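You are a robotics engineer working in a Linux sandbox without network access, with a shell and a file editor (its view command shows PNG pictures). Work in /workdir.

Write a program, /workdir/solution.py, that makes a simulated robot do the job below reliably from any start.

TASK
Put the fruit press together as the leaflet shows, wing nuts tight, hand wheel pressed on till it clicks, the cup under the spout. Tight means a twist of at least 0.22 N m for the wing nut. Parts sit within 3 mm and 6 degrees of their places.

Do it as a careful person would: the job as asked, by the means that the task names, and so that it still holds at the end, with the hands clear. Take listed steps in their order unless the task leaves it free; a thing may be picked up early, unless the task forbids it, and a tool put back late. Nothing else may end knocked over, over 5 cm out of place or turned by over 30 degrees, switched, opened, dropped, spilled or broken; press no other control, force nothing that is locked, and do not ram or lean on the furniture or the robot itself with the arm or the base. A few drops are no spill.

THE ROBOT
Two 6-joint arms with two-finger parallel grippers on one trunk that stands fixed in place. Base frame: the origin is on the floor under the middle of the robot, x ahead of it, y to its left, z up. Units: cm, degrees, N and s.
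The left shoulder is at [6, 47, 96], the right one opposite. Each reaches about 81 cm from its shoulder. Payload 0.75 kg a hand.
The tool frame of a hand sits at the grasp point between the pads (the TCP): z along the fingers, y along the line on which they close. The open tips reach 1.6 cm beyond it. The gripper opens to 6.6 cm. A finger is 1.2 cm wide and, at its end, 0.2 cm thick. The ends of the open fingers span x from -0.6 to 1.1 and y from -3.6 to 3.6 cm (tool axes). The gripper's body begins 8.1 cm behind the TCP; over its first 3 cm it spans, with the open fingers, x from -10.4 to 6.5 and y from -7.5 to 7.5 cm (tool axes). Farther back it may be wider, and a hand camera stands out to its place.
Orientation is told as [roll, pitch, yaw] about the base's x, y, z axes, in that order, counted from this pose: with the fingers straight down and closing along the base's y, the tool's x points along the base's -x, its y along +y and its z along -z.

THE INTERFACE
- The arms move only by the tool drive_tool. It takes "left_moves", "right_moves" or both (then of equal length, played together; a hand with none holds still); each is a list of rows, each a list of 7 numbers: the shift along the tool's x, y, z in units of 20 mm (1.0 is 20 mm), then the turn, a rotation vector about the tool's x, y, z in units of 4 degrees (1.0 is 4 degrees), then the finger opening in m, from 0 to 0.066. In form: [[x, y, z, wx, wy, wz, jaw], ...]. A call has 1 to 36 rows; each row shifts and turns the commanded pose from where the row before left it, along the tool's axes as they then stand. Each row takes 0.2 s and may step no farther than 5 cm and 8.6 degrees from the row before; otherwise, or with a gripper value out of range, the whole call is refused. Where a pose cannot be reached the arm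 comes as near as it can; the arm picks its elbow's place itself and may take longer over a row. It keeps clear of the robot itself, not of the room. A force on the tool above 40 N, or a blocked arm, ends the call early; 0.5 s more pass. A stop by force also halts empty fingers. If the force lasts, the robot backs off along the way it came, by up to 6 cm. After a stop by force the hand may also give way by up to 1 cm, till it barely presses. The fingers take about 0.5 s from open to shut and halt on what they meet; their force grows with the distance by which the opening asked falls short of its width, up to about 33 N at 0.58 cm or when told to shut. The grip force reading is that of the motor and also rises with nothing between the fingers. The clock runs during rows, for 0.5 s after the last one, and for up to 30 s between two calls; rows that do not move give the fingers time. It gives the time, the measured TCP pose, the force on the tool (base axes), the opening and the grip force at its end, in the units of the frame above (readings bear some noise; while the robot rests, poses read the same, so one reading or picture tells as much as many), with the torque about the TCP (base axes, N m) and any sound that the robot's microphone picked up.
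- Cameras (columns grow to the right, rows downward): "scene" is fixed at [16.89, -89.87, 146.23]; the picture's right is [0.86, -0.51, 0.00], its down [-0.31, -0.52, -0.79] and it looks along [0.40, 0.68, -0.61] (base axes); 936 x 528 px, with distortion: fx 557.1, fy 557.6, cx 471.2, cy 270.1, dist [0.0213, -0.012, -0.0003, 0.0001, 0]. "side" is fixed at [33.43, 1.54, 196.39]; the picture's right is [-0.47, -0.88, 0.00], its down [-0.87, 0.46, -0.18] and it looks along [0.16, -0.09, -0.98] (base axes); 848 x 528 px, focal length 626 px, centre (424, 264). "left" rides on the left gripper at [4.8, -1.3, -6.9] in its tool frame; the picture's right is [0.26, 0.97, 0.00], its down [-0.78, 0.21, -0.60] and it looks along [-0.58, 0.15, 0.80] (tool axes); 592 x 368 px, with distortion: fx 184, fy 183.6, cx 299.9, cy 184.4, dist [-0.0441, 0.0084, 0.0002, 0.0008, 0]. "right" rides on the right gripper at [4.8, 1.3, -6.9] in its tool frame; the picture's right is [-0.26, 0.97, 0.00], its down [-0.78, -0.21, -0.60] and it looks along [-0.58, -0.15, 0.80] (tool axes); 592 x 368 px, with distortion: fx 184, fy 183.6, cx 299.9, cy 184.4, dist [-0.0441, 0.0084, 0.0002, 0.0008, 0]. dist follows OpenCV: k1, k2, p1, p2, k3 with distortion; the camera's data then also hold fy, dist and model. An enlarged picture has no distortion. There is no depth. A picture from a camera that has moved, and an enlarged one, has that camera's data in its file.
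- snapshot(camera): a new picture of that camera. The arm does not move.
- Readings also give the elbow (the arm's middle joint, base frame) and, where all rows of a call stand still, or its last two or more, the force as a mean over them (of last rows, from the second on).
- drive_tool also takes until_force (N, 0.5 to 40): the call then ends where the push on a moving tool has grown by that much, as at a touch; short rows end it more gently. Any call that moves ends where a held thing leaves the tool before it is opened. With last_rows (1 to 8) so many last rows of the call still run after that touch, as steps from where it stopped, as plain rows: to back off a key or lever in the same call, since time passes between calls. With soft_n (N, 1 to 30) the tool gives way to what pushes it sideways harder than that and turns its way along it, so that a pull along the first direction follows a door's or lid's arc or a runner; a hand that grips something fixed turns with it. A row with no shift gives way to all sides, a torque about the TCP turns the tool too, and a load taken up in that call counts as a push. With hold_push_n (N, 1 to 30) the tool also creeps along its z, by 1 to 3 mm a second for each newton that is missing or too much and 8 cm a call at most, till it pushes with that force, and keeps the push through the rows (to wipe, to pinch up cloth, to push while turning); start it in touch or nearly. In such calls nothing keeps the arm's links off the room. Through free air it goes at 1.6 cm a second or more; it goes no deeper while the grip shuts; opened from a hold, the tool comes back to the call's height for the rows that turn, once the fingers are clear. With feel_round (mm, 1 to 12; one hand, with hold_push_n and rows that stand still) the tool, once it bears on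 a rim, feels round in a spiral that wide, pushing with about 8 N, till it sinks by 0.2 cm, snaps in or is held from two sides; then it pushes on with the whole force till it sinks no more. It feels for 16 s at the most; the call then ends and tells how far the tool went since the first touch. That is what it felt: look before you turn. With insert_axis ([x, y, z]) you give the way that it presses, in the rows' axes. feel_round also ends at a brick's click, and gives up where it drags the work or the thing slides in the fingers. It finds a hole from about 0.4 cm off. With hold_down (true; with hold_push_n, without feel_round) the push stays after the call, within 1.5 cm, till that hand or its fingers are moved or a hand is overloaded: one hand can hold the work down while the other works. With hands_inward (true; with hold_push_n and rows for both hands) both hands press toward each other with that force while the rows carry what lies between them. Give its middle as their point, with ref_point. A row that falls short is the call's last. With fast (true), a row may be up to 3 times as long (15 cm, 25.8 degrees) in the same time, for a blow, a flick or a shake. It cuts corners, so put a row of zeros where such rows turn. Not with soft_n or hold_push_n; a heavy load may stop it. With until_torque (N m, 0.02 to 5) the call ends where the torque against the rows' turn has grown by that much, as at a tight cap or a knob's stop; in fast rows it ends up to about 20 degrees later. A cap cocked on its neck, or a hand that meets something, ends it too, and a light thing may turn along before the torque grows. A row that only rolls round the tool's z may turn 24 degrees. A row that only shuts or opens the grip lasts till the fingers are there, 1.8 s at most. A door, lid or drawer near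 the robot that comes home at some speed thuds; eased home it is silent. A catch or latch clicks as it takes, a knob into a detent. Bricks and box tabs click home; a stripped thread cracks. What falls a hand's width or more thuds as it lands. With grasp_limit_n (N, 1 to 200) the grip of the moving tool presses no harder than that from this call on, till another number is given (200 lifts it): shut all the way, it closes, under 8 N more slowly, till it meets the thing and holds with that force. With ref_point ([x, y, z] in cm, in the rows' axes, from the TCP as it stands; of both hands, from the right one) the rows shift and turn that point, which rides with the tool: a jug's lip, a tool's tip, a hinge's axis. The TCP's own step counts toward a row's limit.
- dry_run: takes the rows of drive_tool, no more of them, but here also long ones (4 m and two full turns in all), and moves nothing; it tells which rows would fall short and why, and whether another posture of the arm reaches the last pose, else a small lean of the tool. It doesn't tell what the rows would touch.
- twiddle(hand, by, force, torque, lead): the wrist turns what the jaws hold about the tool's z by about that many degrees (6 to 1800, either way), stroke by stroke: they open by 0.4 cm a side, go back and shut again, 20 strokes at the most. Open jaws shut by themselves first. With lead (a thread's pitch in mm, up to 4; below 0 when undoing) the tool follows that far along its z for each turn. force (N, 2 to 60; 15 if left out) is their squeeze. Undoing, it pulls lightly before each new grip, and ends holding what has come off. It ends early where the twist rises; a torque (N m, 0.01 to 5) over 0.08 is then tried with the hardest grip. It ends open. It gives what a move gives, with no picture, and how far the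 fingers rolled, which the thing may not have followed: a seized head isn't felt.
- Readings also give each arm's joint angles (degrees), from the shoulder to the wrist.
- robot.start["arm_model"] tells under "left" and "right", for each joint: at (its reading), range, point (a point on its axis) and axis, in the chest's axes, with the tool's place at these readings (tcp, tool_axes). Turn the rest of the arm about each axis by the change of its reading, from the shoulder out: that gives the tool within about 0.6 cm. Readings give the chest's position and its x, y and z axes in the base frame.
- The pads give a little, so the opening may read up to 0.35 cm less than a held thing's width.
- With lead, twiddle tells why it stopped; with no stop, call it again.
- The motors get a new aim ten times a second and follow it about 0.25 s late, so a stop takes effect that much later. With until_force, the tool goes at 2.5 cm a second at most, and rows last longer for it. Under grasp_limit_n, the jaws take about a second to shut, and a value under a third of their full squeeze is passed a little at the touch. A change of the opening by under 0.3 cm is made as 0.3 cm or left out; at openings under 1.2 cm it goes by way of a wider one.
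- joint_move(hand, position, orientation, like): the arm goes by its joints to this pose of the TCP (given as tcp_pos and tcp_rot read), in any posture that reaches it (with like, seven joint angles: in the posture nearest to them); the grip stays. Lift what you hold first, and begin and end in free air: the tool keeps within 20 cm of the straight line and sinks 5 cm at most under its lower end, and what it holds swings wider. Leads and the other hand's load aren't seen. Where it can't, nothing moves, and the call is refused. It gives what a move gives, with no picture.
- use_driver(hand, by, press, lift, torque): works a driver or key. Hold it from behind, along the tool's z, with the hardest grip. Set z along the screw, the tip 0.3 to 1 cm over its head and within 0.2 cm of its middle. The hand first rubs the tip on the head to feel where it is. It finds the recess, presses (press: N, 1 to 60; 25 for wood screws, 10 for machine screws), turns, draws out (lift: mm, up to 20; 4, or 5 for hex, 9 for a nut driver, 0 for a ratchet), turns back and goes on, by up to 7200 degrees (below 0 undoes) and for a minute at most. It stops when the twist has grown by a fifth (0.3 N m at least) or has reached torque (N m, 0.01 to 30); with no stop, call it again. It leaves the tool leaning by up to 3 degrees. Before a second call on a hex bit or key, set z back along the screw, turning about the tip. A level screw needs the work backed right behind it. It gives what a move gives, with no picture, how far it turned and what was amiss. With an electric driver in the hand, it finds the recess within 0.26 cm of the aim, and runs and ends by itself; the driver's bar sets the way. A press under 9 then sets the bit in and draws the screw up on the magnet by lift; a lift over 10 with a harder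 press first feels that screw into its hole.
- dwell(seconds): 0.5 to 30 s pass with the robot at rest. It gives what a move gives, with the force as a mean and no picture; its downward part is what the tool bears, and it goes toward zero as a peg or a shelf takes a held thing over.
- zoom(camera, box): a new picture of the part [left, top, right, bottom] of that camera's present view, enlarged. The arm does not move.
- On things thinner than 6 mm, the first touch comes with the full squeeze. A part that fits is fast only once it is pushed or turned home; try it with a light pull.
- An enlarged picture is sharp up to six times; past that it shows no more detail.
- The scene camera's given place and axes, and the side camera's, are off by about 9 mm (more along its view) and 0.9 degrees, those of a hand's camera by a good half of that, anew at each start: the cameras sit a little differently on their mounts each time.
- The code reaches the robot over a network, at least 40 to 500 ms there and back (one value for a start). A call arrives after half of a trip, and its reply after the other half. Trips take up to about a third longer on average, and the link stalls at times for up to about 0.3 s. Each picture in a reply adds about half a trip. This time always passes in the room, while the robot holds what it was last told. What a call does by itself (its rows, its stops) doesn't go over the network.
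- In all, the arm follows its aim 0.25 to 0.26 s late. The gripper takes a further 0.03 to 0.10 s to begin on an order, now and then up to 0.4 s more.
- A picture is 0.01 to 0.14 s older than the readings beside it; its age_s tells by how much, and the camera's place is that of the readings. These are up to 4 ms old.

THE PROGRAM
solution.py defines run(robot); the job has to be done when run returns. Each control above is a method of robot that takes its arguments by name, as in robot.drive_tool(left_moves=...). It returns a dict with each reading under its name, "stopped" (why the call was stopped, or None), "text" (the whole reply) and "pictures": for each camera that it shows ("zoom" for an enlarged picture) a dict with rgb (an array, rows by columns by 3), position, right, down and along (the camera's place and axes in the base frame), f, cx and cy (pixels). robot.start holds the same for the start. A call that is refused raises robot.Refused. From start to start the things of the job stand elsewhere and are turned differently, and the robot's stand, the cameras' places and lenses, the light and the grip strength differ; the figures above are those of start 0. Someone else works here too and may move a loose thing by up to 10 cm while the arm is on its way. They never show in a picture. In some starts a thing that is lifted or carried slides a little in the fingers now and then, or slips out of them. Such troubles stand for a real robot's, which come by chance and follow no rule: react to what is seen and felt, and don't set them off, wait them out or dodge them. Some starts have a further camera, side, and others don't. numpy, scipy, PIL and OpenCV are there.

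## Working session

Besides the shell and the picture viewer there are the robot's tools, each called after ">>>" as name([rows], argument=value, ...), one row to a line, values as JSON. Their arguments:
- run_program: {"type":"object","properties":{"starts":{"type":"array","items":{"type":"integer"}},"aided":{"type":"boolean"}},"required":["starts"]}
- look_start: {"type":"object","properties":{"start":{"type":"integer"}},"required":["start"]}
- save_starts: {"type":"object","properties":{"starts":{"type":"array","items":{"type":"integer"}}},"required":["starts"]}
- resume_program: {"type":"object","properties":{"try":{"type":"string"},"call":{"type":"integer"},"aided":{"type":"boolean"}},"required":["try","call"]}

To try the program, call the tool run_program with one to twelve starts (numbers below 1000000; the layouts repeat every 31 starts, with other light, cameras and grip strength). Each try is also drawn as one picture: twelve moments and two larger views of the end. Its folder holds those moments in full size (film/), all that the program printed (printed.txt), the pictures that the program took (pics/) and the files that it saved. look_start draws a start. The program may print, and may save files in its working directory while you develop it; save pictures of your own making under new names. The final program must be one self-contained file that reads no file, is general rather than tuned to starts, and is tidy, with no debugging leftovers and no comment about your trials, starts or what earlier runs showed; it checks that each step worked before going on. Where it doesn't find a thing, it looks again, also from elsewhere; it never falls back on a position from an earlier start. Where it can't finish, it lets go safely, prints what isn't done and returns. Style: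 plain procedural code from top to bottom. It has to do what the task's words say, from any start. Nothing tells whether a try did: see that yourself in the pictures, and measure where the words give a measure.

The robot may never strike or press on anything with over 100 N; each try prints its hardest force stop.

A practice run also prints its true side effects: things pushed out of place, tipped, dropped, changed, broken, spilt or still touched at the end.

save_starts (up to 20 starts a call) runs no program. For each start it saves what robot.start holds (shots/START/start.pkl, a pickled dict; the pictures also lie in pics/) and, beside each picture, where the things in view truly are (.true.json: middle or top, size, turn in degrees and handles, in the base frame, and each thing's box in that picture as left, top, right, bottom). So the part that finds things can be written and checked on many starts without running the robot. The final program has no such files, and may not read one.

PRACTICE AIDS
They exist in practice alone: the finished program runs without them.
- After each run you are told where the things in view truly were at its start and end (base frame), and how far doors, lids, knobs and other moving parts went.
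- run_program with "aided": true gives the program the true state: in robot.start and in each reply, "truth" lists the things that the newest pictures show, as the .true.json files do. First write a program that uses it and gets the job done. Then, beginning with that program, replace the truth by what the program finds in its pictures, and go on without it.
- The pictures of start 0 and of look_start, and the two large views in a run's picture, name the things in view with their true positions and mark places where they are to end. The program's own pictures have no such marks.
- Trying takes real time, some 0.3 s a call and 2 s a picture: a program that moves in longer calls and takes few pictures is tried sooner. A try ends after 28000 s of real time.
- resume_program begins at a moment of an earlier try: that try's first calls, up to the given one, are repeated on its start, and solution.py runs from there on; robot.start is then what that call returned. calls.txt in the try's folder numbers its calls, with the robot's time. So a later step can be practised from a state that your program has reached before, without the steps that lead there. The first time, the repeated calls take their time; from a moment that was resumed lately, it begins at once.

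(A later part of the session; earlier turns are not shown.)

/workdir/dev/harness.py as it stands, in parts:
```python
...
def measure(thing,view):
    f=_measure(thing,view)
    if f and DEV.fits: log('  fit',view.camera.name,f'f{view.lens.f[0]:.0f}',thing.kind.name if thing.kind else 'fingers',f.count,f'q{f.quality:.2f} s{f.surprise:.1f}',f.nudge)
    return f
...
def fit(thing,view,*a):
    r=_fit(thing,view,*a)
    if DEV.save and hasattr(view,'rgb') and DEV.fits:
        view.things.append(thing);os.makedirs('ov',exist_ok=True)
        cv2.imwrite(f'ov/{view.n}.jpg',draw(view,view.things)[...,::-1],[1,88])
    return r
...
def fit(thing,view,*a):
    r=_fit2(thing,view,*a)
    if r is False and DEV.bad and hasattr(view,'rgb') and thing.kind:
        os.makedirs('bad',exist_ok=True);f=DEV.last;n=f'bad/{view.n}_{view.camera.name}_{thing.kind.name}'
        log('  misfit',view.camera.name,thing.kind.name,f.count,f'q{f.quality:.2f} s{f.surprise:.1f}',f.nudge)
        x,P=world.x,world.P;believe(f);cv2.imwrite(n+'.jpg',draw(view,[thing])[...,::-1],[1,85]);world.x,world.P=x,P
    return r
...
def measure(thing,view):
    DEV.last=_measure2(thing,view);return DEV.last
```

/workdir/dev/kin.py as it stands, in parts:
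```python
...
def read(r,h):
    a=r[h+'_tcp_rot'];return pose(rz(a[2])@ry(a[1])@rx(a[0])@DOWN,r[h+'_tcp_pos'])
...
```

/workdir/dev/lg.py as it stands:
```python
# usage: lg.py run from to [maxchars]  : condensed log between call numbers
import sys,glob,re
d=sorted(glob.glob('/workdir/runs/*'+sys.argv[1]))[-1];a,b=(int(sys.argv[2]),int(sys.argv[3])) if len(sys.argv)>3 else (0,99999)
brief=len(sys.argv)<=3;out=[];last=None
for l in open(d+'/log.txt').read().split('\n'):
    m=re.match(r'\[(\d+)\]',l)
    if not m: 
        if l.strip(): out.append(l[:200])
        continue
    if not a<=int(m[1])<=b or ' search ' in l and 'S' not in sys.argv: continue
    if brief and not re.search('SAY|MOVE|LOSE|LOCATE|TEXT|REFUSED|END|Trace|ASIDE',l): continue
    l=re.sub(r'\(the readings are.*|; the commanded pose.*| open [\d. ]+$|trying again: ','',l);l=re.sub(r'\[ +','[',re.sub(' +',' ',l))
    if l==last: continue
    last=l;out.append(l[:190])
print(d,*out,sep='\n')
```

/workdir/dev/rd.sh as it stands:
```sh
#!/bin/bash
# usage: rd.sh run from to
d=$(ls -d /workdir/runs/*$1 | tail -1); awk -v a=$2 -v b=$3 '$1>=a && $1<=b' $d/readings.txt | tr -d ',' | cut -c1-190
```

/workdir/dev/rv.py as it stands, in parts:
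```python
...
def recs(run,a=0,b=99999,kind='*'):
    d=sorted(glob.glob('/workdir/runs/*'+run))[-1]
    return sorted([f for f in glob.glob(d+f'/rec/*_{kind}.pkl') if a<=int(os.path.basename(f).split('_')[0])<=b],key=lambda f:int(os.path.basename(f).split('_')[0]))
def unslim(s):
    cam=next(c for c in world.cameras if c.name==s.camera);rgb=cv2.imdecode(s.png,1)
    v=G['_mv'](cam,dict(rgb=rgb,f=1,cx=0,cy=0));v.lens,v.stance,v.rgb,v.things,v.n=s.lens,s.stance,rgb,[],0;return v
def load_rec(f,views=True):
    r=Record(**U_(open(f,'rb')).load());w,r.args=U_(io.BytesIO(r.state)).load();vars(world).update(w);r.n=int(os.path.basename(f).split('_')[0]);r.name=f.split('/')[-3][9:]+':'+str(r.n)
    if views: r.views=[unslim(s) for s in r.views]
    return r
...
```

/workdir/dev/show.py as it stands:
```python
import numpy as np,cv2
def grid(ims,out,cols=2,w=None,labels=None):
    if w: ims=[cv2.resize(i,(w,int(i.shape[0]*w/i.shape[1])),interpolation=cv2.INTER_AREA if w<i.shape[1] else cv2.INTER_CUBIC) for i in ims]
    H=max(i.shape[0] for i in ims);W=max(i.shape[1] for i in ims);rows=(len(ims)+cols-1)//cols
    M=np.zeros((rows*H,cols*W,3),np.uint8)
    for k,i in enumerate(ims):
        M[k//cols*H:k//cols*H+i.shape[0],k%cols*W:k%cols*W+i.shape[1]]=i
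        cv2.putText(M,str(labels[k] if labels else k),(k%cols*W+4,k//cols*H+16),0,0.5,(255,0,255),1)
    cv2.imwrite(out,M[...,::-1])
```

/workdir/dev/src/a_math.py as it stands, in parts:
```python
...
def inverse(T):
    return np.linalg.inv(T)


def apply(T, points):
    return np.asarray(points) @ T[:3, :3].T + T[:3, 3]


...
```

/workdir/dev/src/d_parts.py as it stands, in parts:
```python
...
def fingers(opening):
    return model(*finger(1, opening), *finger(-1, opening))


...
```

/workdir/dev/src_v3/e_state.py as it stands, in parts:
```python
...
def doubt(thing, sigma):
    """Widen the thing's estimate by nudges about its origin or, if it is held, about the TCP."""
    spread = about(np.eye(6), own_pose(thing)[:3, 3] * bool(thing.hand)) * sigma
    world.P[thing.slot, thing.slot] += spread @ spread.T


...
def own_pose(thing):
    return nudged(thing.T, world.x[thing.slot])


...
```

```bash
cd /workdir/dev; ./rd.sh 049_start74 950 1016 | cut -c1-170; python rv.py 049_start74 824 877 4 400
```

```text
950 1604.1 set_jaws<tighten<fasten<run<main l [55.91 6.16 95.83] [-55.9 -86.0 -39.5] F [-2.0 0.5 -1.2] [-0.1 -0.06 -0.06] 5.25 
951 1605.3 sweep<travel<near<tighten<fasten l [56.25 5.78 97.01] [-128.3 -86.6 32.5] F [-8.3 4.1 2.0] [0.11 0.03 0.07] 5.25 
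952 1606.3 rest<near<tighten<fasten<run l [56.29 5.77 96.9] [-125.6 -86.9 29.8] F [-2.2 1.7 -1.1] [-0.05 0.02 -0.02] 5.25 
953 1609.3 glide<tighten<fasten<run<main l [55.76 0.33 96.87] [-121.5 -86.5 25.9] F [-9.6 5.0 2.1] [-0.07 -0.05 -0.07] 5.25 
954 1613.6 swing<tighten<fasten<run l [56.0 1.32 95.29] [-50.5 -86.2 65.1] F [-5.4 9.4 0.9] [-0.02 -0.04 -0.06] 5.25 
955 1615.2 swing<tighten<fasten<run l [55.92 1.03 95.49] [-65.4 -85.7 61.3] F [4.6 -8.4 -3.8] [0.02 0.03 0.07] 5.25 
956 1616.8 swing<tighten<fasten<run l [56.07 0.97 95.87] [-80.2 -85.8 57.5] F [5.3 -6.3 -3.5] [0.01 -0.06 0.09] 5.25 
957 1618.7 swing<tighten<fasten<run l [56.08 0.63 96.3] [-92.9 -85.7 51.3] F [4.7 -5.3 -4.1] [0.02 -0.06 0.0] 5.25 
958 1620.4 swing<tighten<fasten<run l [55.97 0.29 96.78] [-108.4 -85.7 47.4] F [-5.5 3.2 2.0] [0.09 -0.01 0.09] 5.25 
959 1622.0 swing<tighten<fasten<run l [55.67 0.09 96.94] [-116.1 -85.9 35.7] F [-7.3 4.0 1.8] [0.01 -0.01 0.14] 5.25 
960 1623.7 swing<tighten<fasten<run l [55.29 0.08 97.05] [-124.0 -86.4 24.2] F [-11.2 4.5 2.0] [-0.05 -0.04 0.06] 5.25 
961 1627.9 swing<tighten<fasten<run l [55.87 1.15 95.33] [-52.1 -86.1 66.4] F [-5.0 10.3 1.5] [-0.06 -0.08 -0.1] 5.25 
962 1631.1 tighten<fasten<run<main<guarded l [55.88 1.24 94.91] [-44.3 -86.2 59.1] F [0.0 0.5 0.0] [0.03 -0.02 0.0] 1.18 
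963 1632.7 swing<tighten<fasten<run l [56.1 1.31 95.22] [-61.0 -85.7 57.3] F [5.9 -8.2 -5.1] [-0.11 0.06 0.12] 1.18 
964 1634.3 swing<tighten<fasten<run l [56.26 1.13 95.6] [-77.6 -85.5 55.0] F [9.9 -10.8 -5.4] [-0.13 -0.11 0.18] 1.18 
965 1635.9 swing<tighten<fasten<run l [56.29 0.79 95.99] [-87.7 -85.4 46.3] F [15.8 -15.8 -7.8] [-0.22 -0.24 0.11] 1.18 
966 1637.5 swing<tighten<fasten<run l [56.09 0.51 96.28] [-98.6 -85.5 38.3] F [2.9 -4.0 -0.1] [-0.02 0.01 0.14] 1.22 
967 1639.1 swing<tighten<fasten<run l [55.81 0.29 96.52] [-107.2 -85.6 27.6] F [-3.7 0.4 -0.6] [-0.02 -0.04 0.17] 1.22 
968 1640.8 swing<tighten<fasten<run l [55.35 0.24 96.67] [-115.5 -85.9 15.6] F [-11.5 6.1 1.0] [-0.02 0.02 0.14] 1.22 
969 1642.0 set_jaws<tighten<fasten<run<main l [55.4 0.22 96.51] [-107.0 -86.2 7.3] F [-2.6 1.6 -0.8] [-0.07 -0.04 -0.07] 5.22 
970 1646.3 swing<tighten<fasten<run l [55.74 1.13 95.3] [-49.6 -86.1 64.1] F [-5.3 10.3 1.8] [-0.04 -0.03 -0.07] 5.22 
971 1648.4 tighten<fasten<run<main<guarded l [56.4 1.38 95.14] [-55.6 -86.2 69.9] F [3.2 1.4 -0.2] [-0.3 0.02 0.31] 1.15 stopped in row 1 (left hand): the held thing left
972 1649.9 set_jaws<tighten<fasten<run<main l [56.32 1.66 96.14] [-68.0 -85.7 82.7] F [8.6 -11.7 -2.7] [0.04 0.07 0.1] 5.18 
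973 1651.5 glide<travel<near<tighten<fasten l [56.26 1.8 101.09] [-81.4 -84.5 96.3] F [2.4 -2.3 -2.9] [-0.03 -0.06 -0.04] 5.18 
974 1652.3 swing_to<travel<near<tighten<fasten<run l [56.24 1.81 100.77] [-78.9 -84.5 93.7] F [5.7 -8.8 -1.0] [0.09 -0.01 -0.03] 5.18 
975 1654.9 sweep<travel<near<tighten<fasten l [50.37 0.18 95.31] [-50.2 -86.1 64.7] F [0.5 -0.8 2.2] [0.03 0.13 -0.09] 5.18 
976 1655.9 rest<near<tighten<fasten<run l [50.32 0.2 95.15] [-46.0 -85.9 60.6] F [-0.7 2.1 -0.8] [0.0 -0.01 -0.01] 5.18 
977 1658.9 glide<tighten<fasten<run<main l [55.67 1.1 95.19] [-50.0 -85.7 63.8] F [-6.7 10.2 0.9] [-0.06 -0.09 -0.03] 5.18 
978 1660.1 swing<tighten<fasten<run l [55.69 1.12 95.22] [-51.9 -85.8 65.8] F [1.5 -3.8 0.5] [0.03 -0.02 -0.07] 5.18 
979 1661.7 swing<tighten<fasten<run l [55.8 1.25 95.48] [-65.8 -85.7 61.5] F [4.3 -7.6 -3.1] [0.02 -0.04 0.12] 5.18 
980 1663.3 swing<tighten<fasten<run l [55.99 1.13 95.86] [-80.8 -85.5 57.9] F [4.9 -6.3 -3.1] [0.01 -0.08 0.07] 5.18 
981 1664.9 swing<tighten<fasten<run l [56.02 0.76 96.26] [-94.1 -85.7 52.2] F [4.4 -4.7 -3.3] [-0.03 -0.09 0.04] 5.18 
982 1666.5 swing<tighten<fasten<run l [55.84 0.49 96.69] [-108.6 -85.5 47.3] F [-6.1 3.5 1.6] [0.09 -0.01 0.11] 5.18 
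983 1668.1 swing<tighten<fasten<run l [55.55 0.28 96.88] [-116.3 -85.8 36.1] F [-7.2 3.0 1.1] [0.02 -0.03 0.11] 5.18 
984 1669.8 swing<tighten<fasten<run l [55.18 0.23 96.94] [-127.0 -86.3 27.2] F [-11.5 4.8 2.0] [-0.04 -0.06 0.1] 5.18 
985 1674.0 swing<tighten<fasten<run l [55.8 1.38 95.23] [-51.5 -85.6 65.9] F [-6.9 10.2 0.9] [-0.03 -0.05 -0.08] 5.18 
986 1677.0 tighten<fasten<run<main<guarded l [55.79 1.21 95.18] [-50.3 -85.8 64.7] F [-1.4 4.2 1.2] [-0.1 -0.09 0.02] 1.18 
987 1678.6 swing<tighten<fasten<run l [55.96 1.29 95.5] [-68.1 -85.7 64.2] F [4.5 -7.3 -3.9] [-0.06 0.01 0.12] 1.18 
988 1680.4 swing<tighten<fasten<run l [56.13 1.12 95.86] [-80.4 -85.5 57.7] F [6.4 -8.1 -4.0] [-0.17 -0.11 0.14] 1.18 
989 1682.0 swing<tighten<fasten<run l [56.17 0.84 96.27] [-92.3 -85.5 50.5] F [12.2 -9.9 -4.5] [-0.3 -0.14 0.07] 1.18 
990 1683.6 swing<tighten<fasten<run l [56.03 0.57 96.56] [-104.4 -85.6 43.5] F [0.3 -0.3 0.9] [-0.05 0.01 0.04] 1.22 
991 1685.2 swing<tighten<fasten<run l [55.78 0.37 96.77] [-113.8 -86.0 33.8] F [-5.3 3.1 1.9] [-0.12 0.02 0.12] 1.18 
992 1686.8 swing<tighten<fasten<run l [55.32 0.34 96.92] [-122.8 -86.2 22.9] F [-11.2 5.6 2.2] [-0.14 0.03 0.14] 1.22 
993 1688.0 set_jaws<tighten<fasten<run<main l [55.29 0.35 96.5] [-115.3 -86.5 15.3] F [3.1 -1.4 -1.3] [-0.07 0.1 -0.06] 5.22 
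994 1692.2 swing<tighten<fasten<run l [55.78 1.27 95.31] [-48.2 -86.1 62.3] F [-6.1 10.4 1.2] [-0.07 -0.05 -0.09] 5.22 
995 1694.6 tighten<fasten<run<main<guarded l [55.78 1.24 95.35] [-51.8 -86.1 66.2] F [2.6 -3.8 1.5] [0.13 0.14 0.07] 3.15 
996 1696.2 swing<tighten<fasten<run l [55.99 1.31 95.67] [-69.8 -85.9 65.8] F [3.4 -6.1 -2.5] [-0.03 -0.03 0.08] 3.15 
997 1698.0 swing<tighten<fasten<run l [56.15 1.17 96.04] [-83.2 -85.6 60.4] F [4.8 -5.3 -2.6] [-0.04 0.03 0.14] 3.11 
998 1699.6 swing<tighten<fasten<run l [56.21 0.87 96.43] [-97.7 -85.4 56.0] F [8.1 -7.9 -4.0] [-0.18 -0.16 0.07] 3.11 
999 1701.2 swing<tighten<fasten<run l [56.07 0.56 96.72] [-110.5 -85.4 49.6] F [0.5 -0.6 1.9] [0.03 0.05 0.09] 3.11 
1000 1702.8 swing<tighten<fasten<run l [55.81 0.35 96.93] [-119.3 -85.8 39.1] F [-4.0 1.3 3.1] [-0.02 0.11 0.13] 3.11 
1001 1704.6 swing<tighten<fasten<run l [55.37 0.31 97.06] [-125.7 -86.5 26.1] F [-9.8 3.6 3.1] [-0.01 0.05 0.18] 3.11 
1002 1705.8 set_jaws<tighten<fasten<run<main l [55.28 0.32 96.47] [-116.6 -86.8 16.7] F [11.0 -5.2 -2.2] [-0.05 0.07 -0.01] 5.22 
1003 1710.0 swing<tighten<fasten<run l [55.66 1.25 95.23] [-54.3 -86.1 68.3] F [-6.5 10.3 1.6] [-0.04 -0.06 -0.09] 5.22 
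1004 1713.1 tighten<fasten<run<main<guarded l [55.67 1.21 95.21] [-54.3 -85.9 68.7] F [2.1 -3.0 0.6] [-0.09 0.06 0.01] 1.22 
1005 1714.7 swing<tighten<fasten<run l [55.9 1.31 95.5] [-67.6 -85.8 64.0] F [-1.4 -3.0 -2.7] [0.03 0.12 0.11] 1.22 
1006 1716.3 swing<tighten<fasten<run l [56.09 1.19 95.89] [-83.6 -85.4 60.8] F [-0.7 -2.9 -2.6] [0.02 0.07 0.06] 1.22 
1007 1717.9 swing<tighten<fasten<run l [56.18 0.9 96.26] [-94.4 -85.6 52.7] F [3.6 -4.3 -3.2] [-0.12 -0.01 0.06] 1.18 
1008 1719.5 swing<tighten<fasten<run l [56.06 0.58 96.55] [-107.2 -86.0 46.2] F [-5.0 4.3 1.7] [0.07 0.11 0.12] 1.22 
1009 1721.3 swing<tighten<fasten<run l [55.78 0.4 96.76] [-116.0 -86.2 36.2] F [-4.2 1.5 1.0] [-0.03 0.01 0.17] 1.18 
1010 1722.9 swing<tighten<fasten<run l [55.37 0.34 96.91] [-127.0 -86.5 27.6] F [-10.1 4.4 2.1] [-0.01 0.04 0.16] 1.18 
1011 1724.1 set_jaws<tighten<fasten<run<main l [55.34 0.35 96.65] [-123.2 -87.2 23.6] F [3.4 -0.4 -1.7] [-0.06 0.11 -0.02] 5.18 
1012 1728.3 swing<tighten<fasten<run l [55.7 1.2 95.23] [-56.1 -86.1 70.0] F [-6.1 11.5 1.9] [-0.06 -0.04 -0.05] 5.18 
1013 1731.3 tighten<fasten<run<main<guarded l [56.27 1.45 95.25] [-56.6 -85.9 70.7] F [10.8 -9.8 -0.3] [-0.15 0.06 0.27] 1.26 
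1014 1733.0 swing<tighten<fasten<run l [56.53 1.25 95.6] [-67.6 -85.8 62.9] F [18.1 -18.4 -4.6] [-0.25 -0.07 0.32] 1.07 
1015 1735.0 swing<tighten<fasten<run l [56.68 0.93 95.97] [-83.9 -85.5 60.5] F [7.7 -6.1 -3.3] [-0.23 -0.3 0.15] 1.07 stopped in row 5 (left hand): the force on the tool 
1016 1736.6 set_jaws<tighten<fasten<run<main l [56.85 0.86 96.55] [-93.5 -85.8 70.5] F [0.9 0.5 -4.5] [-0.08 -0.02 0.02] 5.25 
```

View /workdir/pics/tmp.jpg

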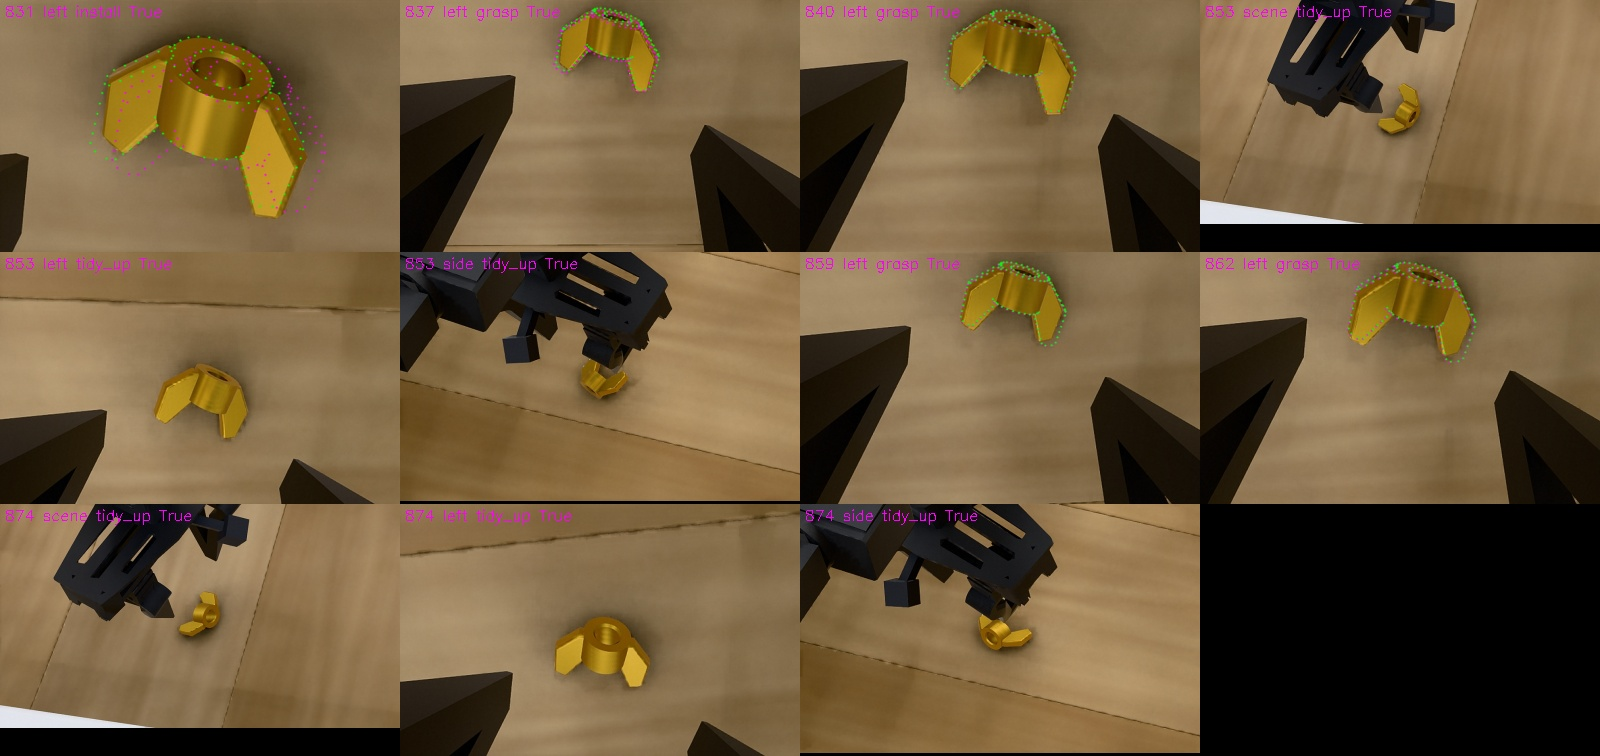

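```bash
cd /workdir/dev; python lg.py 049_start65 666 900 | cut -c1-170 | head -60; python lg.py 049_start63 732 1200 | cut -c1-170 | grep -v swings | head -70; ./rd.sh 049_start74 838 848
```

```text
/workdir/runs/049_start65
[666] inspect yoke [0.01 -0.01 15.66] lean 0.1 err[0.04 -0.02 0.06] tilt 0/0
[666] == CHECKPOINT 17 install real 2258 cpu 180 mem 340
[668] MOVE nut right 90w cost 12.7 [42.98 -17.12] relay [31.92 1.55] idx 0
[681] held 3.48 [-0.04 -0.02 0.08 0.13 -0.05 0.04]
[687] seat look True right doubt [0.08 -0.01 -0.05] 
[691] lower True [0.02 -0.2 0.08] [-5.4, -9.2, 3.3]
[696] inspect nut [-18.27 6.9 0.92] lean 90.3 
[698] MOVE nut left 90w cost 4.9 [31.91 1.56] direct idx 0
[709] held 3.44 [-0.08 0.1 0.04 -0.35 -0.27 -0.24]
[716] seat look True left doubt [-0.09 -0.01 -0. ] 
[722] seat look True scene left side doubt [-0.01 -0.01 0.01] 
[726] peck False [-0.11 -0. -0.34]
[732] misfit scene nut 59 q0.18 s1.5 [-0.04 0. -0.11 0.33 1.41 -0.08]
[732] misfit side nut 80 q0.30 s2.6 [-0.14 0.01 -0.03 -0.2 -0.19 -0.06]
[732] misfit scene nut 49 q0.38 s1.3 [-0.47 0.13 0.05 1.94 6.87 -0.3 ]
[732] misfit side nut 79 q0.27 s1.4 [-0.11 -0. -0.03 -0.1 -0.31 -0.05]
[732] seat look False scene left side doubt [-0.08 0. -0.01] 
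[735] seat look True right doubt [-0.02 0. 0. ] 
[736] LOSE nut [50.12 4.49 94.48]
[736] SAY the nut slipped out of the fingers
[740] REFUSED joint_move it found no way there; nothing moved
[740] SAY the robot refused a move
[771] LOCATE nut True [32.28 27.17 74.84]
[787] misfit scene nut 125 q0.43 s0.2 [0.23 -0.01 0. -0.01 -0. 0.46]
[787] misfit right nut 104 q0.36 s2.6 [0.67 3.8 0.1 0.19 -0.1 -4.6 ]
[788] misfit right nut 134 q0.41 s1.1 [-1.2 -0.01 0.09 0.27 0.08 -4.14]
[789] misfit right nut 128 q0.34 s0.9 [-0.22 -0.25 0.03 0.08 0.09 -6.68]
[796] misfit left nut 94 q0.34 s1.7 [-0.01 -0.42 -0.02 0.03 0.03 13.37]
[798] misfit left nut 69 q0.43 s1.0 [0.03 0.03 0.02 -0.03 0.01 -7.82]
[802] misfit right nut 129 q0.25 s2.8 [0.06 -0.86 -0.07 -1.18 -0.06 0.48]
[829] misfit scene nut 114 q0.41 s2.0 [-2.86 -0.75 -0. 0.01 0. -2.4 ]
[829] misfit left nut 85 q0.39 s1.1 [-0.51 -1.04 0.01 -0.19 -0.09 -4.57]
[833] misfit side nut 90 q0.36 s2.5 [1.5 3.08 -0. -0. -0. -8.3 ]
[836] misfit side nut 123 q0.42 s0.6 [0.8 0.47 0. 0.01 -0. -0.45]
[836] LOCATE nut False [50.29 -16.95 74. ]
[836] MOVE nut left 90w cost 4.4 [32.28 27.17] direct idx 0
[848] held 3.4 [0.04 0.12 0.03 -0.31 0.03 -0.25]
[853] TEXT drive_tool stopped in row 3 (left hand): the held thing left the tool
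[853] LOSE nut [48.12 1.33 98.53]
[853] SAY the nut slipped out of the fingers
[882] LOCATE nut True [54.7 6.99 74. ]
[889] misfit right nut 116 q0.28 s1.0 [0.25 -0.01 -0.02 -0.07 -0.09 -7.38]
[889] misfit side nut 113 q0.27 s0.9 [0.26 0. 0. 0. 0. -6.65]
[891] misfit right nut 123 q0.32 s2.0 [0.2 1.44 0.02 0.06 -0.07 13.8 ]
[891] misfit side nut 73 q0.36 s0.7 [0.17 0.19 -0. -0. 0. 5.26]
[900] misfit right nut 120 q0.26 s1.0 [0.33 -0.51 -0.01 -0.03 -0. -6.78]
[900] misfit side nut 47 q0.38 s0.7 [0.71 -0.55 0. 0. -0. 2.95]
/workdir/runs/049_start63
[732] inspect yoke [-0.02 -0.03 15.66] lean 0.1 err[-0.01 -0.03 0.06] tilt 0/0
[732] == CHECKPOINT 17 install real 2223 cpu 182 mem 333
[734] MOVE nut left 90w cost 3.9 [53.31 50.8 ] direct idx 0
[744] held 3.47 [-0.04 0.08 -0.2 0.07 0.14 -0.01]
[751] seat look True left doubt [-0.08 -0.02 -0. ] 
[757] seat look True scene left side doubt [-0. -0.01 0.01] 
[759] peck True [-0.06 -0.03 0.03]
[760] lower True [-0.07 -0.02 0.04] [-1.6, 1.3, 6.2]
[762] thread True
[769] inspect nut [0.03 9.83 19.86] lean 0.8 
[769] == CHECKPOINT 18 install real 2298 cpu 185 mem 333
[791] TEXT drive_tool stopped in row 1 (left hand): the held thing left the tool
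[791] SAY the arm met something on its way
[843] TEXT drive_tool stopped in row 5 (left hand): the held thing left the tool
[843] SAY the arm met something on its way
[867] TEXT drive_tool stopped in row 1 (left hand): the held thing left the tool
[867] SAY the arm met something on its way
[952] == CHECKPOINT 22 tighten real 2781 cpu 189 mem 333
[954] MOVE nut right 90w cost 5.6 [34.19 -37.25] direct idx 0
[969] held 3.47 [0.27 0.06 -0.05 0.16 0.68 0.06]
[972] REFUSED joint_move it found no way there; nothing moved
[972] SAY the robot refused a move
[972] PUT ASIDE
[975] seat look True right doubt [-0.25 -0.01 -0.02] 
[980] lower True [0.15 0.02 0.17] [-5.6, 0.5, 12.4]
[986] MOVE nut right 90w cost 4.0 [40.04 -44.16] direct idx 0
[997] held 3.42 [-0.06 -0.01 -0.11 -0.04 -0.25 0.26]
[1004] seat look True right doubt [-0.02 -0.05 -0. ] 
[1010] misfit side nut 127 q0.38 s0.3 [-0. 0. -0. 0.05 -0.01 -0.16]
[1010] seat look True scene right side doubt [-0.01 -0.02 0.01] 
[1014] peck False [0.18 -0.08 -0.23]
[1016] LOSE nut [50.77 -4.9 94.62]
[1016] SAY the nut slipped out of the fingers
[1024] misfit scene nut 119 q0.37 s2.3 [0.44 1.21 0. -0.01 -0. 16.91]
[1024] misfit left nut 106 q0.24 s1.2 [0.62 0.26 0.06 -0.07 -0.12 8.67]
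[1031] LOCATE nut True [46.37 -7.89 76.22]
[1031] SAY no arm can bring the nut to its place
[1036] misfit right base 70 q0.30 s0.6 [-0.03 -0.09 -0.1 -0.19 -0.04 0.13]
[1036] misfit right nut 47 q0.17 s0.9 [-0.1 -0.14 -0.13 -0.26 0.1 0.18]
[1036] misfit left nut 127 q0.00 s0.1 [-0. -0. 0. -0. 0. 0.01]
[1036] misfit side nut 138 q0.04 s0.1 [-0. -0. 0. -0. -0. 0.01]
[1036] misfit right nut 47 q0.23 s1.4 [0.17 -0.71 -0.06 -0.39 -0.32 4.25]
[1036] misfit left nut 127 q0.01 s0.3 [-0.14 0.02 -0. 0.02 0. -0.29]
[1036] misfit side nut 138 q0.17 s2.0 [0.46 0.9 -0. 0.1 -0.03 -1.43]
[1039] misfit right nut 131 q0.21 s1.6 [-0.24 0.37 0.01 -0.46 0.15 -7.39]
[1039] misfit right nut 131 q0.29 s2.5 [-0.76 -1.5 -0.02 0.29 0.17 -7.24]
[1042] misfit left nut 127 q0.17 s3.6 [-0.1 2.52 -0.03 -0.17 -0.15 -0.22]
[1042] misfit left nut 127 q0.18 s3.0 [-0.1 2.55 -0.05 -1.07 0.01 -0.95]
[1042] LOSE nut [46.37 -7.89 76.22]
[1047] misfit left nut 109 q0.31 s0.2 [-0.08 0.25 -0. -0. 0. -0.17]
[1050] misfit right nut 129 q0.32 s0.9 [0.46 0.9 -0. 0.03 0.07 4.51]
[1051] misfit right nut 112 q0.33 s1.1 [1.01 0.45 0.03 0.02 -0.06 -6.97]
[1058] misfit right nut 104 q0.33 s2.0 [2.56 0.53 0.15 0.15 -0.35 -6.84]
[1062] misfit right nut 111 q0.29 s0.3 [0.03 0.06 -0.02 0.02 0.11 0.96]
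[1064] misfit scene nut 63 q0.32 s2.3 [2.36 -1.53 0. -0. -0. 10.21]
[1064] misfit right nut 61 q0.37 s1.7 [-2.3 -1.03 -0.02 -0.03 0.09 1.96]
[1064] misfit left nut 38 q0.45 s3.6 [-0.92 5.3 0. 0. 0. -0.89]
[1064] misfit right nut 61 q0.29 s2.3 [-2.63 -1.31 -0.07 -0.1 0.14 -9.68]
[1064] misfit left nut 38 q0.38 s3.6 [-0.87 5.26 0. 0. -0. -0.4 ]
[1073] misfit right nut 100 q0.43 s1.1 [1.42 -0.25 0.01 0.03 -0.01 -4.59]
[1076] misfit right nut 103 q0.27 s2.9 [3.1 2.87 0.38 0.41 -0.37 4.6 ]
[1077] misfit right nut 80 q0.39 s1.3 [1.78 -0.68 0.08 0.02 -0.13 -0.18]
[1102] misfit left nut 87 q0.31 s1.3 [1.82 -0.39 0.07 -0.1 -0.06 2.98]
[1105] misfit right nut 84 q0.28 s0.7 [0.13 -0.84 -0.05 -0.1 0.05 -3.5 ]
[1105] misfit side nut 108 q0.38 s0.9 [-1.05 -0.65 0. 0. 0. 2.22]
[1108] misfit right nut 114 q0.25 s1.3 [0.46 0.24 0.04 0.09 -0.02 -9.75]
[1108] LOCATE nut False [50. -1.63 74.84]
[1108] SAY no nut was found
[1135] misfit left nut 33 q0.46 s1.3 [-0.42 1.1 -0.04 0.11 0.07 7.86]
839 1408.9 glide<grasp<carry<install<fasten l [62.5 43.46 79.28] [-0.9 -0.8 -9.9] F [-3.5 0.6 2.0] [-0.04 0.08 -0.02] 5.0 
840 1411.3 run_up<settle<grasp<carry<install l [62.57 43.3 78.53] [-1.0 -1.0 -10.3] F [-6.1 0.2 2.2] [-0.05 -0.07 -0.03] 5.0 
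842 1412.7 glide<grasp<carry<install<fasten l [62.74 43.37 77.31] [-0.7 -1.6 -9.8] F [1.8 0.1 1.2] [-0.06 0.06 -0.04] 5.0 
843 1415.1 run_up<settle<grasp<carry<install l [62.77 43.41 76.31] [-0.6 -1.5 -9.5] F [-0.8 -0.3 2.4] [-0.03 0.05 -0.03] 5.0 
844 1417.6 run_up<settle<grasp<carry<install l [62.54 43.31 76.29] [-0.9 -1.3 -9.7] F [0.6 -0.1 1.1] [0.0 0.1 -0.01] 5.0 
845 1418.8 set_jaws<grasp<carry<install<fasten l [62.54 43.42 76.6] [-1.0 -1.2 -9.4] F [-4.0 -0.2 -0.3] [0.05 -0.1 0.06] 2.41 
846 1420.0 set_jaws<grasp<carry<install<fasten l [62.35 43.4 76.52] [-1.1 -0.7 -9.4] F [-3.6 -0.7 -0.4] [0.05 -0.09 0.01] 5.0 
847 1422.4 glide<run_back<grasp<carry<install l [62.2 43.3 80.9] [-1.2 0.0 -9.5] F [0.3 0.0 -2.7] [-0.06 -0.1 0.01] 5.0 
848 1423.4 rest<run_back<grasp<carry<install l [62.1 43.28 80.96] [-1.3 0.3 -9.5] F [-6.3 -0.1 -0.7] [0.01 -0.03 0.0] 5.0 
```

```bash
cd /workdir/dev; cat > st_jaw.py <<'E'
import glob,re,sys,numpy as np
np.set_printoptions(precision=2,suppress=True,linewidth=200)
D=[]
for d in sorted(glob.glob('/workdir/runs/%s*'%sys.argv[1])):
    L=open(d+'/readings.txt').read().split('\n');prev=None
    for l in L:
        m=re.match(r'(\d+) \S+ (\S+) (\w) \[(.*?)\] \[(.*?)\] F \[(.*?)\] \[(.*?)\] (\S+)',l)
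        if not m: continue
        p=np.array(eval(m[4]))
        if m[2].startswith('set_jaws<grasp') and prev and prev[0].startswith('run_up'):
            D.append((p-prev[1],float(m[8]),d[-2:],m[1]))
        prev=(m[2],p)
A=np.array([x[0] for x in D]);print(len(A),'mean',A.mean(0),'std',A.std(0),'z pct',np.percentile(A[:,2],[1,5,25,50,75,95,99]))
print([(x[2],x[3],x[1],x[0].round(2).tolist()) for x in D if x[1]>3.2 or abs(x[1]-2.4)<.2])
E
python st_jaw.py 049; ./rd.sh 049_start63 1008 1016;./rd.sh 049_start65 707 727; ./rd.sh 049_start65 845 853; RAW=1 K=right,left,scene python rv.py 049_start63 997 1016 4 400; cp ../pics/tmp.jpg ../pics/tmp2.jpg; RAW=1 K=right,left python rv.py 049_start65 700 722 4 400
```

```text
166 mean [0.   0.   0.01] std [0.07 0.07 0.07] z pct [-0.09 -0.05 -0.01  0.01  0.02  0.11  0.3 ]
[('63', '744', 3.47, [0.02, 0.02, -0.07]), ('63', '969', 3.47, [-0.26, -0.1, -0.03]), ('63', '997', 3.42, [-0.12, 0.04, -0.01]), ('65', '681', 3.48, [0.01, 0.04, 0.0]), ('65', '709', 3.44, [-0.05, 0.04, -0.08]), ('65', '848', 3.4, [-0.01, 0.01, 0.03]), ('65', '958', 3.48, [0.02, -0.02, 0.02]), ('72', '62', 3.64, [-0.13, 0.13, -0.01]), ('74', '819', 3.48, [0.05, -0.02, 0.01]), ('74', '845', 2.41, [0.0, 0.11, 0.31]), ('74', '866', 2.37, [0.23, -0.13, 0.51]), ('74', '889', 3.37, [-0.1, -0.07, -0.02]), ('74', '919', 3.48, [0.02, -0.02, -0.05]), ('79', '63', 2.53, [-0.04, 0.0, 0.04])]
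1011 1849.1 run_up<settle<thread_in<deliver<carry<install r [50.95 -6.62 96.7] [105.0 -85.1 -31.6] F [2.4 2.2 0.8] [-0.12 0.05 -0.03] 3.42 
1012 1851.6 run_up<peck<thread_in<deliver<carry r [50.86 -6.47 96.29] [108.3 -84.4 -34.3] F [-13.7 -7.7 7.2] [-0.46 0.33 -1.02] 1.71 
1013 1854.2 run_up<peck<thread_in<deliver<carry r [50.84 -6.49 96.29] [111.1 -85.0 -37.1] F [-14.6 -9.2 6.8] [-0.39 0.21 -0.95] 1.71 
1014 1856.7 run_up<peck<thread_in<deliver<carry r [50.83 -6.52 96.28] [111.3 -85.1 -37.1] F [-15.3 -10.0 6.2] [-0.22 0.12 -0.82] 1.68 
1015 1858.0 draw_out<thread_in<deliver<carry<install r [50.79 -6.56 96.27] [96.6 -85.2 -22.2] F [-5.0 -3.5 -4.0] [-0.09 -0.11 -0.87] 1.65 
1016 1860.5 run_up<settle<thread_in<deliver<carry<install r [51.39 -6.87 96.72] [102.6 -84.8 -29.3] F [1.7 1.4 1.3] [0.02 0.03 0.07] 0.14 
707 1491.7 glide<grasp<carry<install<fasten l [33.3 1.82 76.67] [-1.9 -0.3 32.2] F [-4.1 5.5 2.7] [-0.07 0.0 -0.04] 4.96 
708 1494.5 run_up<settle<grasp<carry<install l [33.1 1.84 75.81] [-2.0 0.2 32.2] F [0.4 -0.1 1.5] [0.08 -0.01 0.02] 4.96 
709 1496.0 set_jaws<grasp<carry<install<fasten l [33.05 1.88 75.73] [-1.9 0.3 32.0] F [0.8 -1.7 0.0] [-0.06 0.01 -0.01] 3.44 
710 1498.6 draw_out<carry<install<fasten<run l [32.93 2.05 78.68] [-1.1 0.2 31.9] F [-0.4 0.0 -2.6] [-0.06 -0.04 0.01] 3.44 
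712 1505.5 sweep<travel<near<deliver<carry<install l [38.41 -11.84 106.8] [-63.0 -35.8 5.4] F [5.1 -7.1 -0.1] [0.04 0.07 -0.05] 3.44 
713 1507.4 swing_to<sweep<travel<near<deliver<carry<install l [45.35 -5.28 107.4] [-76.4 -62.9 37.3] F [5.1 -6.9 -0.9] [0.04 0.08 -0.07] 3.44 
714 1510.4 sweep<travel<near<deliver<carry<install l [48.22 5.65 99.34] [-109.4 -85.9 96.3] F [1.0 -1.6 2.2] [0.05 0.09 -0.03] 3.44 
715 1511.7 rest<near<deliver<carry<install l [48.2 5.67 99.22] [-105.5 -86.0 92.5] F [0.0 0.0 -0.5] [0.05 0.15 -0.02] 3.44 
717 1513.9 glide<deliver<carry<install<fasten l [48.16 5.91 98.7] [-113.7 -85.3 100.9] F [0.7 -1.9 2.5] [0.05 0.12 -0.03] 3.44 
718 1516.7 run_up<settle<thread_in<deliver<carry<install l [48.2 6.02 97.66] [-117.7 -84.9 104.9] F [0.9 -1.0 2.0] [0.03 0.09 0.03] 3.44 
719 1518.0 rest<take_aim<thread_in<deliver<carry<install l [48.19 6.03 97.46] [-113.1 -85.2 100.4] F [-1.1 1.2 -1.5] [-0.04 -0.08 -0.02] 3.44 
723 1523.2 run_up<settle<thread_in<deliver<carry<install l [47.99 5.86 97.48] [-111.9 -85.8 100.1] F [1.3 -1.1 2.8] [0.06 0.06 0.01] 3.44 
724 1525.9 run_up<peck<thread_in<deliver<carry l [48.15 5.86 97.11] [-126.6 -85.1 114.8] F [-2.4 4.0 7.5] [0.18 0.21 -0.56] 1.37 
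725 1528.7 run_up<peck<thread_in<deliver<carry l [48.14 5.86 97.13] [-125.3 -85.3 113.4] F [1.0 1.8 6.1] [0.14 0.17 -0.56] 1.37 
726 1531.6 run_up<peck<thread_in<deliver<carry l [48.12 5.85 97.19] [-124.1 -85.2 112.2] F [2.1 -0.4 6.2] [0.07 0.06 -0.06] 1.29 
727 1533.0 draw_out<thread_in<deliver<carry<install l [48.15 5.84 97.29] [-118.4 -85.9 106.5] F [7.2 -6.8 -6.7] [-0.08 -0.17 0.05] 1.29 
845 1764.9 glide<grasp<carry<install<fasten l [30.87 25.38 77.07] [3.4 -0.1 -130.8] F [0.8 -0.6 1.6] [0.05 0.06 -0.02] 5.0 
846 1767.7 run_up<settle<grasp<carry<install l [31.0 25.33 76.24] [3.6 0.0 -130.5] F [1.2 -1.2 1.7] [0.02 0.03 0.03] 5.0 
847 1770.4 run_up<settle<grasp<carry<install l [30.69 25.51 76.18] [2.8 0.1 -130.8] F [-0.1 1.3 1.4] [0.09 0.08 0.03] 5.0 
848 1772.0 set_jaws<grasp<carry<install<fasten l [30.68 25.52 76.21] [2.7 0.1 -130.8] F [-1.0 1.7 -0.4] [-0.08 -0.07 0.07] 3.4 
849 1774.6 draw_out<carry<install<fasten<run l [30.7 25.51 79.26] [2.2 0.1 -130.9] F [-0.6 0.7 -4.2] [-0.08 -0.03 -0.01] 3.4 
851 1780.2 sweep<travel<near<deliver<carry<install l [40.08 4.68 99.83] [38.0 -40.3 -106.7] F [-4.0 3.4 0.2] [0.06 0.09 -0.04] 3.4 
852 1782.0 swing_to<sweep<travel<near<deliver<carry<install l [45.07 1.71 101.13] [47.2 -65.7 -90.3] F [-3.3 5.0 1.4] [0.06 0.07 -0.07] 3.4 
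853 1783.9 sweep<travel<near<deliver<carry<install l [46.57 2.16 101.4] [49.5 -75.7 -83.0] F [-0.4 -0.1 -0.6] [-0.04 -0.02 0.05] 0.0 stopped in row 3 (left hand): the held thing left the too
```

View /workdir/pics/tmp2.jpg

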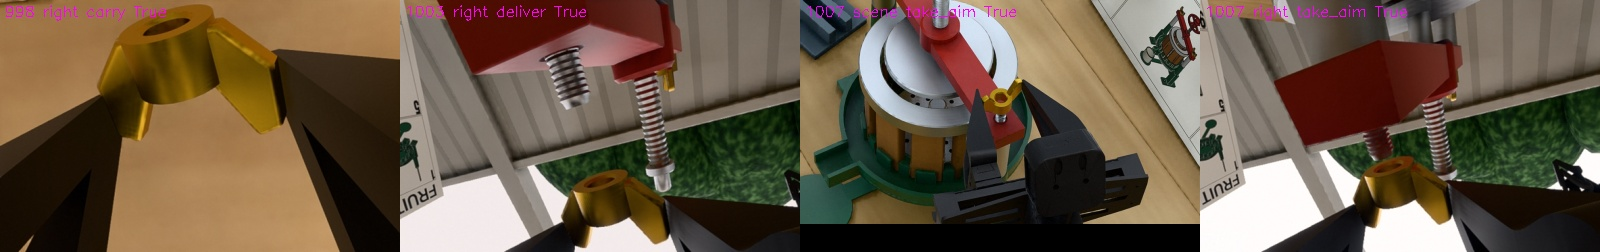

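View /workdir/pics/tmp.jpg

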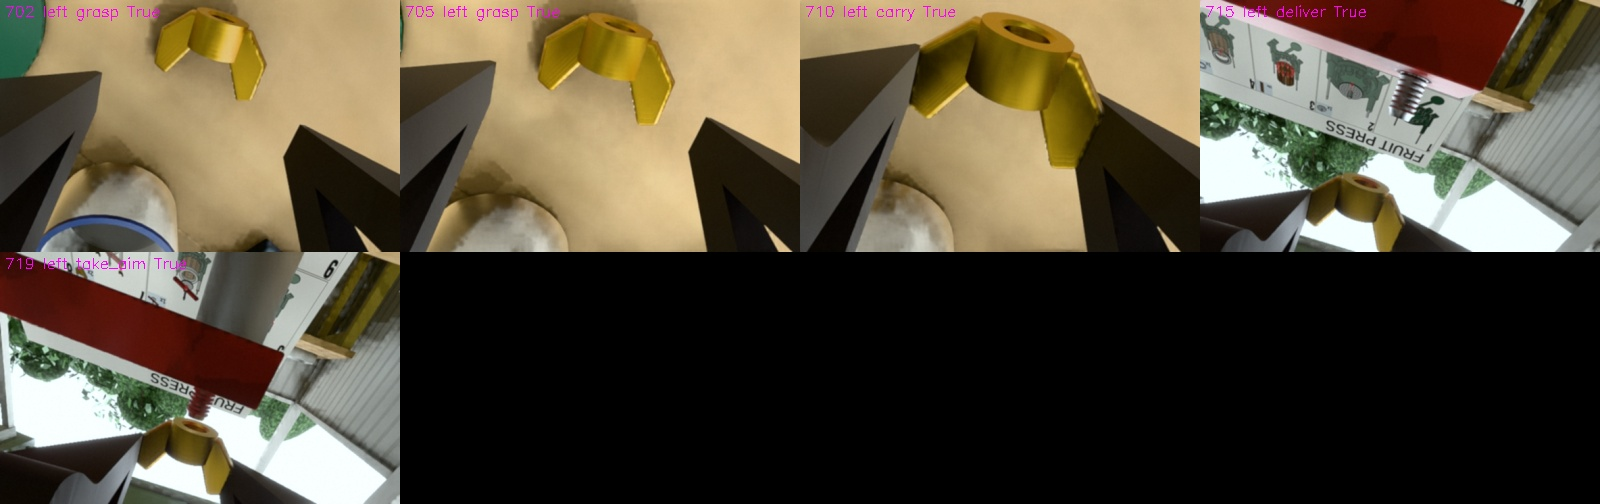

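```bash
cd /workdir/dev; cat > t_nuthold.py <<'E'
from rv import *
for run in sys.argv[1:]:
  for f in recs(run,kind='look'):
    if int(os.path.basename(f).split('_')[0])<int(os.environ.get('FROM',0)): continue
    r=load_rec(f,False);t=r.args[0]
    if t.kind is not NUT or not t.hand: continue
    r.views=[unslim(s) for s in r.views];arm=t.hand
    doubt(t,[0.2,0.03,0.3,10,4,3])
    for k in range(2):
      for v in r.views:
        if v.camera.hand is arm: fit(arm.fingers,v)
        for m in r.args[1]: fit(m,v)
      q=[]
      for v in r.views:
        m=measure(t,v);q.append(round(m.quality,2) if m else None);fit(t,v,0.4)
    T=inverse(own_pose(arm.fingers))@own_pose(t);w=apply(T,[(1.75,0,1.5),(-1.75,0,1.5)]);w=w[np.argsort(w[:,1])]
    print(r.name,r.stack[-2][:8],f'gap {arm.opening:.2f}','wings',w.ravel(),f'skew {np.degrees(np.arctan2(w[1,2]-w[0,2],w[1,1]-w[0,1])):.0f}','axis',T[:3,2],q,'fing',world.x[arm.fingers.slot])
E
FROM=660 python t_nuthold.py 049_start63 049_start65 049_start74
```

```text
63:745 carry gap 3.47 wings [ 0.29 -1.73  1.05  0.26  1.77  1.09] skew 1 axis [-1.   -0.01  0.  ] [np.float64(0.85)] fing [ 0.06 -0.02 -0.06 -0.21  0.16 -0.02]
63:750 deliver gap 3.47 wings [ 0.27 -1.71  1.13  0.28  1.78  1.07] skew -1 axis [-1.  0.  0.] [np.float64(0.85)] fing [ 0.06 -0.02 -0.06 -0.21  0.16 -0.02]
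63:754 take_aim gap 3.47 wings [ 0.34 -1.76  0.89  0.34  1.74  0.96] skew 1 axis [-1.   -0.   -0.01] [np.float64(0.81), np.float64(0.86), np.float64(0.73)] fing [ 0.06 -0.02 -0.06 -0.21  0.15 -0.02]
63:970 carry gap 3.47 wings [ 0.37 -1.76  1.23  0.34  1.74  1.23] skew -0 axis [-1.   -0.01  0.02] [np.float64(0.88)] fing [-0.   -0.05 -0.06  0.14  0.16 -0.  ]
63:974 deliver gap 3.47 wings [ 0.36 -1.77  1.23  0.32  1.73  1.29] skew 1 axis [-1.   -0.01  0.02] [np.float64(0.79)] fing [ 0.   -0.05 -0.06  0.12  0.16 -0.  ]
63:998 carry gap 3.42 wings [ 0.49 -1.76  1.06  0.51  1.74  1.17] skew 2 axis [-1.    0.01  0.01] [np.float64(0.62)] fing [-0.   -0.04 -0.06  0.13  0.16 -0.  ]
63:1003 deliver gap 3.42 wings [ 0.51 -1.75  1.1   0.52  1.75  1.13] skew 1 axis [-1.    0.    0.02] [np.float64(0.7)] fing [-0.   -0.04 -0.05  0.12  0.17 -0.  ]
63:1007 take_aim gap 3.42 wings [ 0.41 -1.66  1.5   0.58  1.78  0.86] skew -10 axis [-1.    0.06  0.03] [np.float64(0.63), np.float64(0.48), np.float64(0.32)] fing [-0.   -0.04 -0.05  0.12  0.16  0.  ]
65:682 carry gap 3.48 wings [ 0.35 -1.76  1.3   0.35  1.74  1.2 ] skew -1 axis [-1.   -0.    0.01] [np.float64(0.87)] fing [ 0.01  0.03 -0.02  0.17 -0.02  0.02]
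65:686 deliver gap 3.48 wings [ 0.35 -1.78  1.26  0.31  1.72  1.34] skew 1 axis [-1.   -0.01  0.01] [np.float64(0.8)] fing [ 0.01  0.03 -0.02  0.17 -0.02  0.02]
65:710 carry gap 3.44 wings [ 0.34 -1.76  1.2   0.23  1.73  1.1 ] skew -2 axis [-1.   -0.03 -0.02] [np.float64(0.79)] fing [ 0.03  0.01 -0.01 -0.18  0.09  0.04]
65:715 deliver gap 3.44 wings [ 0.33 -1.75  1.28  0.23  1.75  1.17] skew -2 axis [-1.   -0.03 -0.02] [np.float64(0.61)] fing [ 0.04  0.01 -0.01 -0.17  0.09  0.03]
65:719 take_aim gap 3.44 wings [ 0.32 -1.68  1.47  0.35  1.72  0.63] skew -14 axis [-1.    0.   -0.03] [np.float64(0.7), np.float64(0.73), np.float64(0.74)] fing [ 0.04  0.01 -0.   -0.17  0.09  0.03]
65:729 take_aim gap 1.29 wings [ 0.57 -1.72  1.14  0.54  1.78  1.02] skew -2 axis [-1.   -0.01 -0.03] [np.float64(0.24), np.float64(0.61), np.float64(0.25)] fing [ 0.04  0.    0.   -0.19  0.09  0.03]
65:734 take_aim gap 0.15 wings [ 0.67 -1.78  0.76  0.64  1.72  0.87] skew 2 axis [-1.   -0.01 -0.02] [np.float64(0.41)] fing [ 0.04  0.   -0.   -0.17  0.09  0.03]
65:849 carry gap 3.40 wings [ 0.4  -1.74  1.3   0.36  1.76  1.45] skew 3 axis [-1.   -0.01  0.01] [np.float64(0.64)] fing [ 0.04 -0.    0.   -0.22  0.09  0.03]
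65:959 carry gap 3.48 wings [ 0.37 -1.72  1.23  0.3   1.78  1.19] skew -1 axis [-0.75 -0.02 -0.66] [np.float64(0.84)] fing [ 0.04 -0.    0.   -0.22  0.1   0.02]
74:820 carry gap 3.48 wings [ 0.07 -1.74  1.45  0.06  1.75  1.48] skew 0 axis [-0.96 -0.01  0.28] [np.float64(0.8)] fing [ 0.09  0.02 -0.07 -0.2  -0.07  0.04]
74:823 deliver gap 3.48 wings [ 0.05 -1.73  1.5   0.05  1.77  1.5 ] skew 0 axis [-0.96  0.    0.28] [np.float64(0.78)] fing [ 0.09  0.02 -0.07 -0.19 -0.07  0.04]
74:890 carry gap 3.37 wings [-1.34 -1.42  1.19  0.82  1.34  1.12] skew -2 axis [-0.79  0.62  0.01] [np.float64(0.86)] fing [ 0.03  0.   -0.02  0.26 -0.17 -0.  ]
74:894 deliver gap 3.37 wings [-1.35 -1.41  1.2   0.82  1.34  1.12] skew -2 axis [-0.78  0.62  0.01] [np.float64(0.83)] fing [ 0.03  0.   -0.02  0.26 -0.17  0.01]
74:920 carry gap 3.48 wings [ 0.2  -1.69  1.13  0.26  1.81  1.15] skew 0 axis [-1.    0.02  0.02] [np.float64(0.69)] fing [ 0.09  0.02 -0.07 -0.19 -0.06  0.04]
74:925 deliver gap 3.48 wings [ 0.23 -1.71  1.11  0.28  1.79  1.1 ] skew -0 axis [-1.    0.01  0.01] [np.float64(0.62)] fing [ 0.09  0.02 -0.06 -0.19 -0.06  0.04]
74:929 take_aim gap 3.48 wings [ 0.31 -1.76  0.62  0.27  1.66  1.39] skew 13 axis [-1.   -0.01  0.01] [np.float64(0.7), np.float64(0.68), np.float64(0.84)] fing [ 0.09  0.02 -0.06 -0.19 -0.06  0.04]
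```

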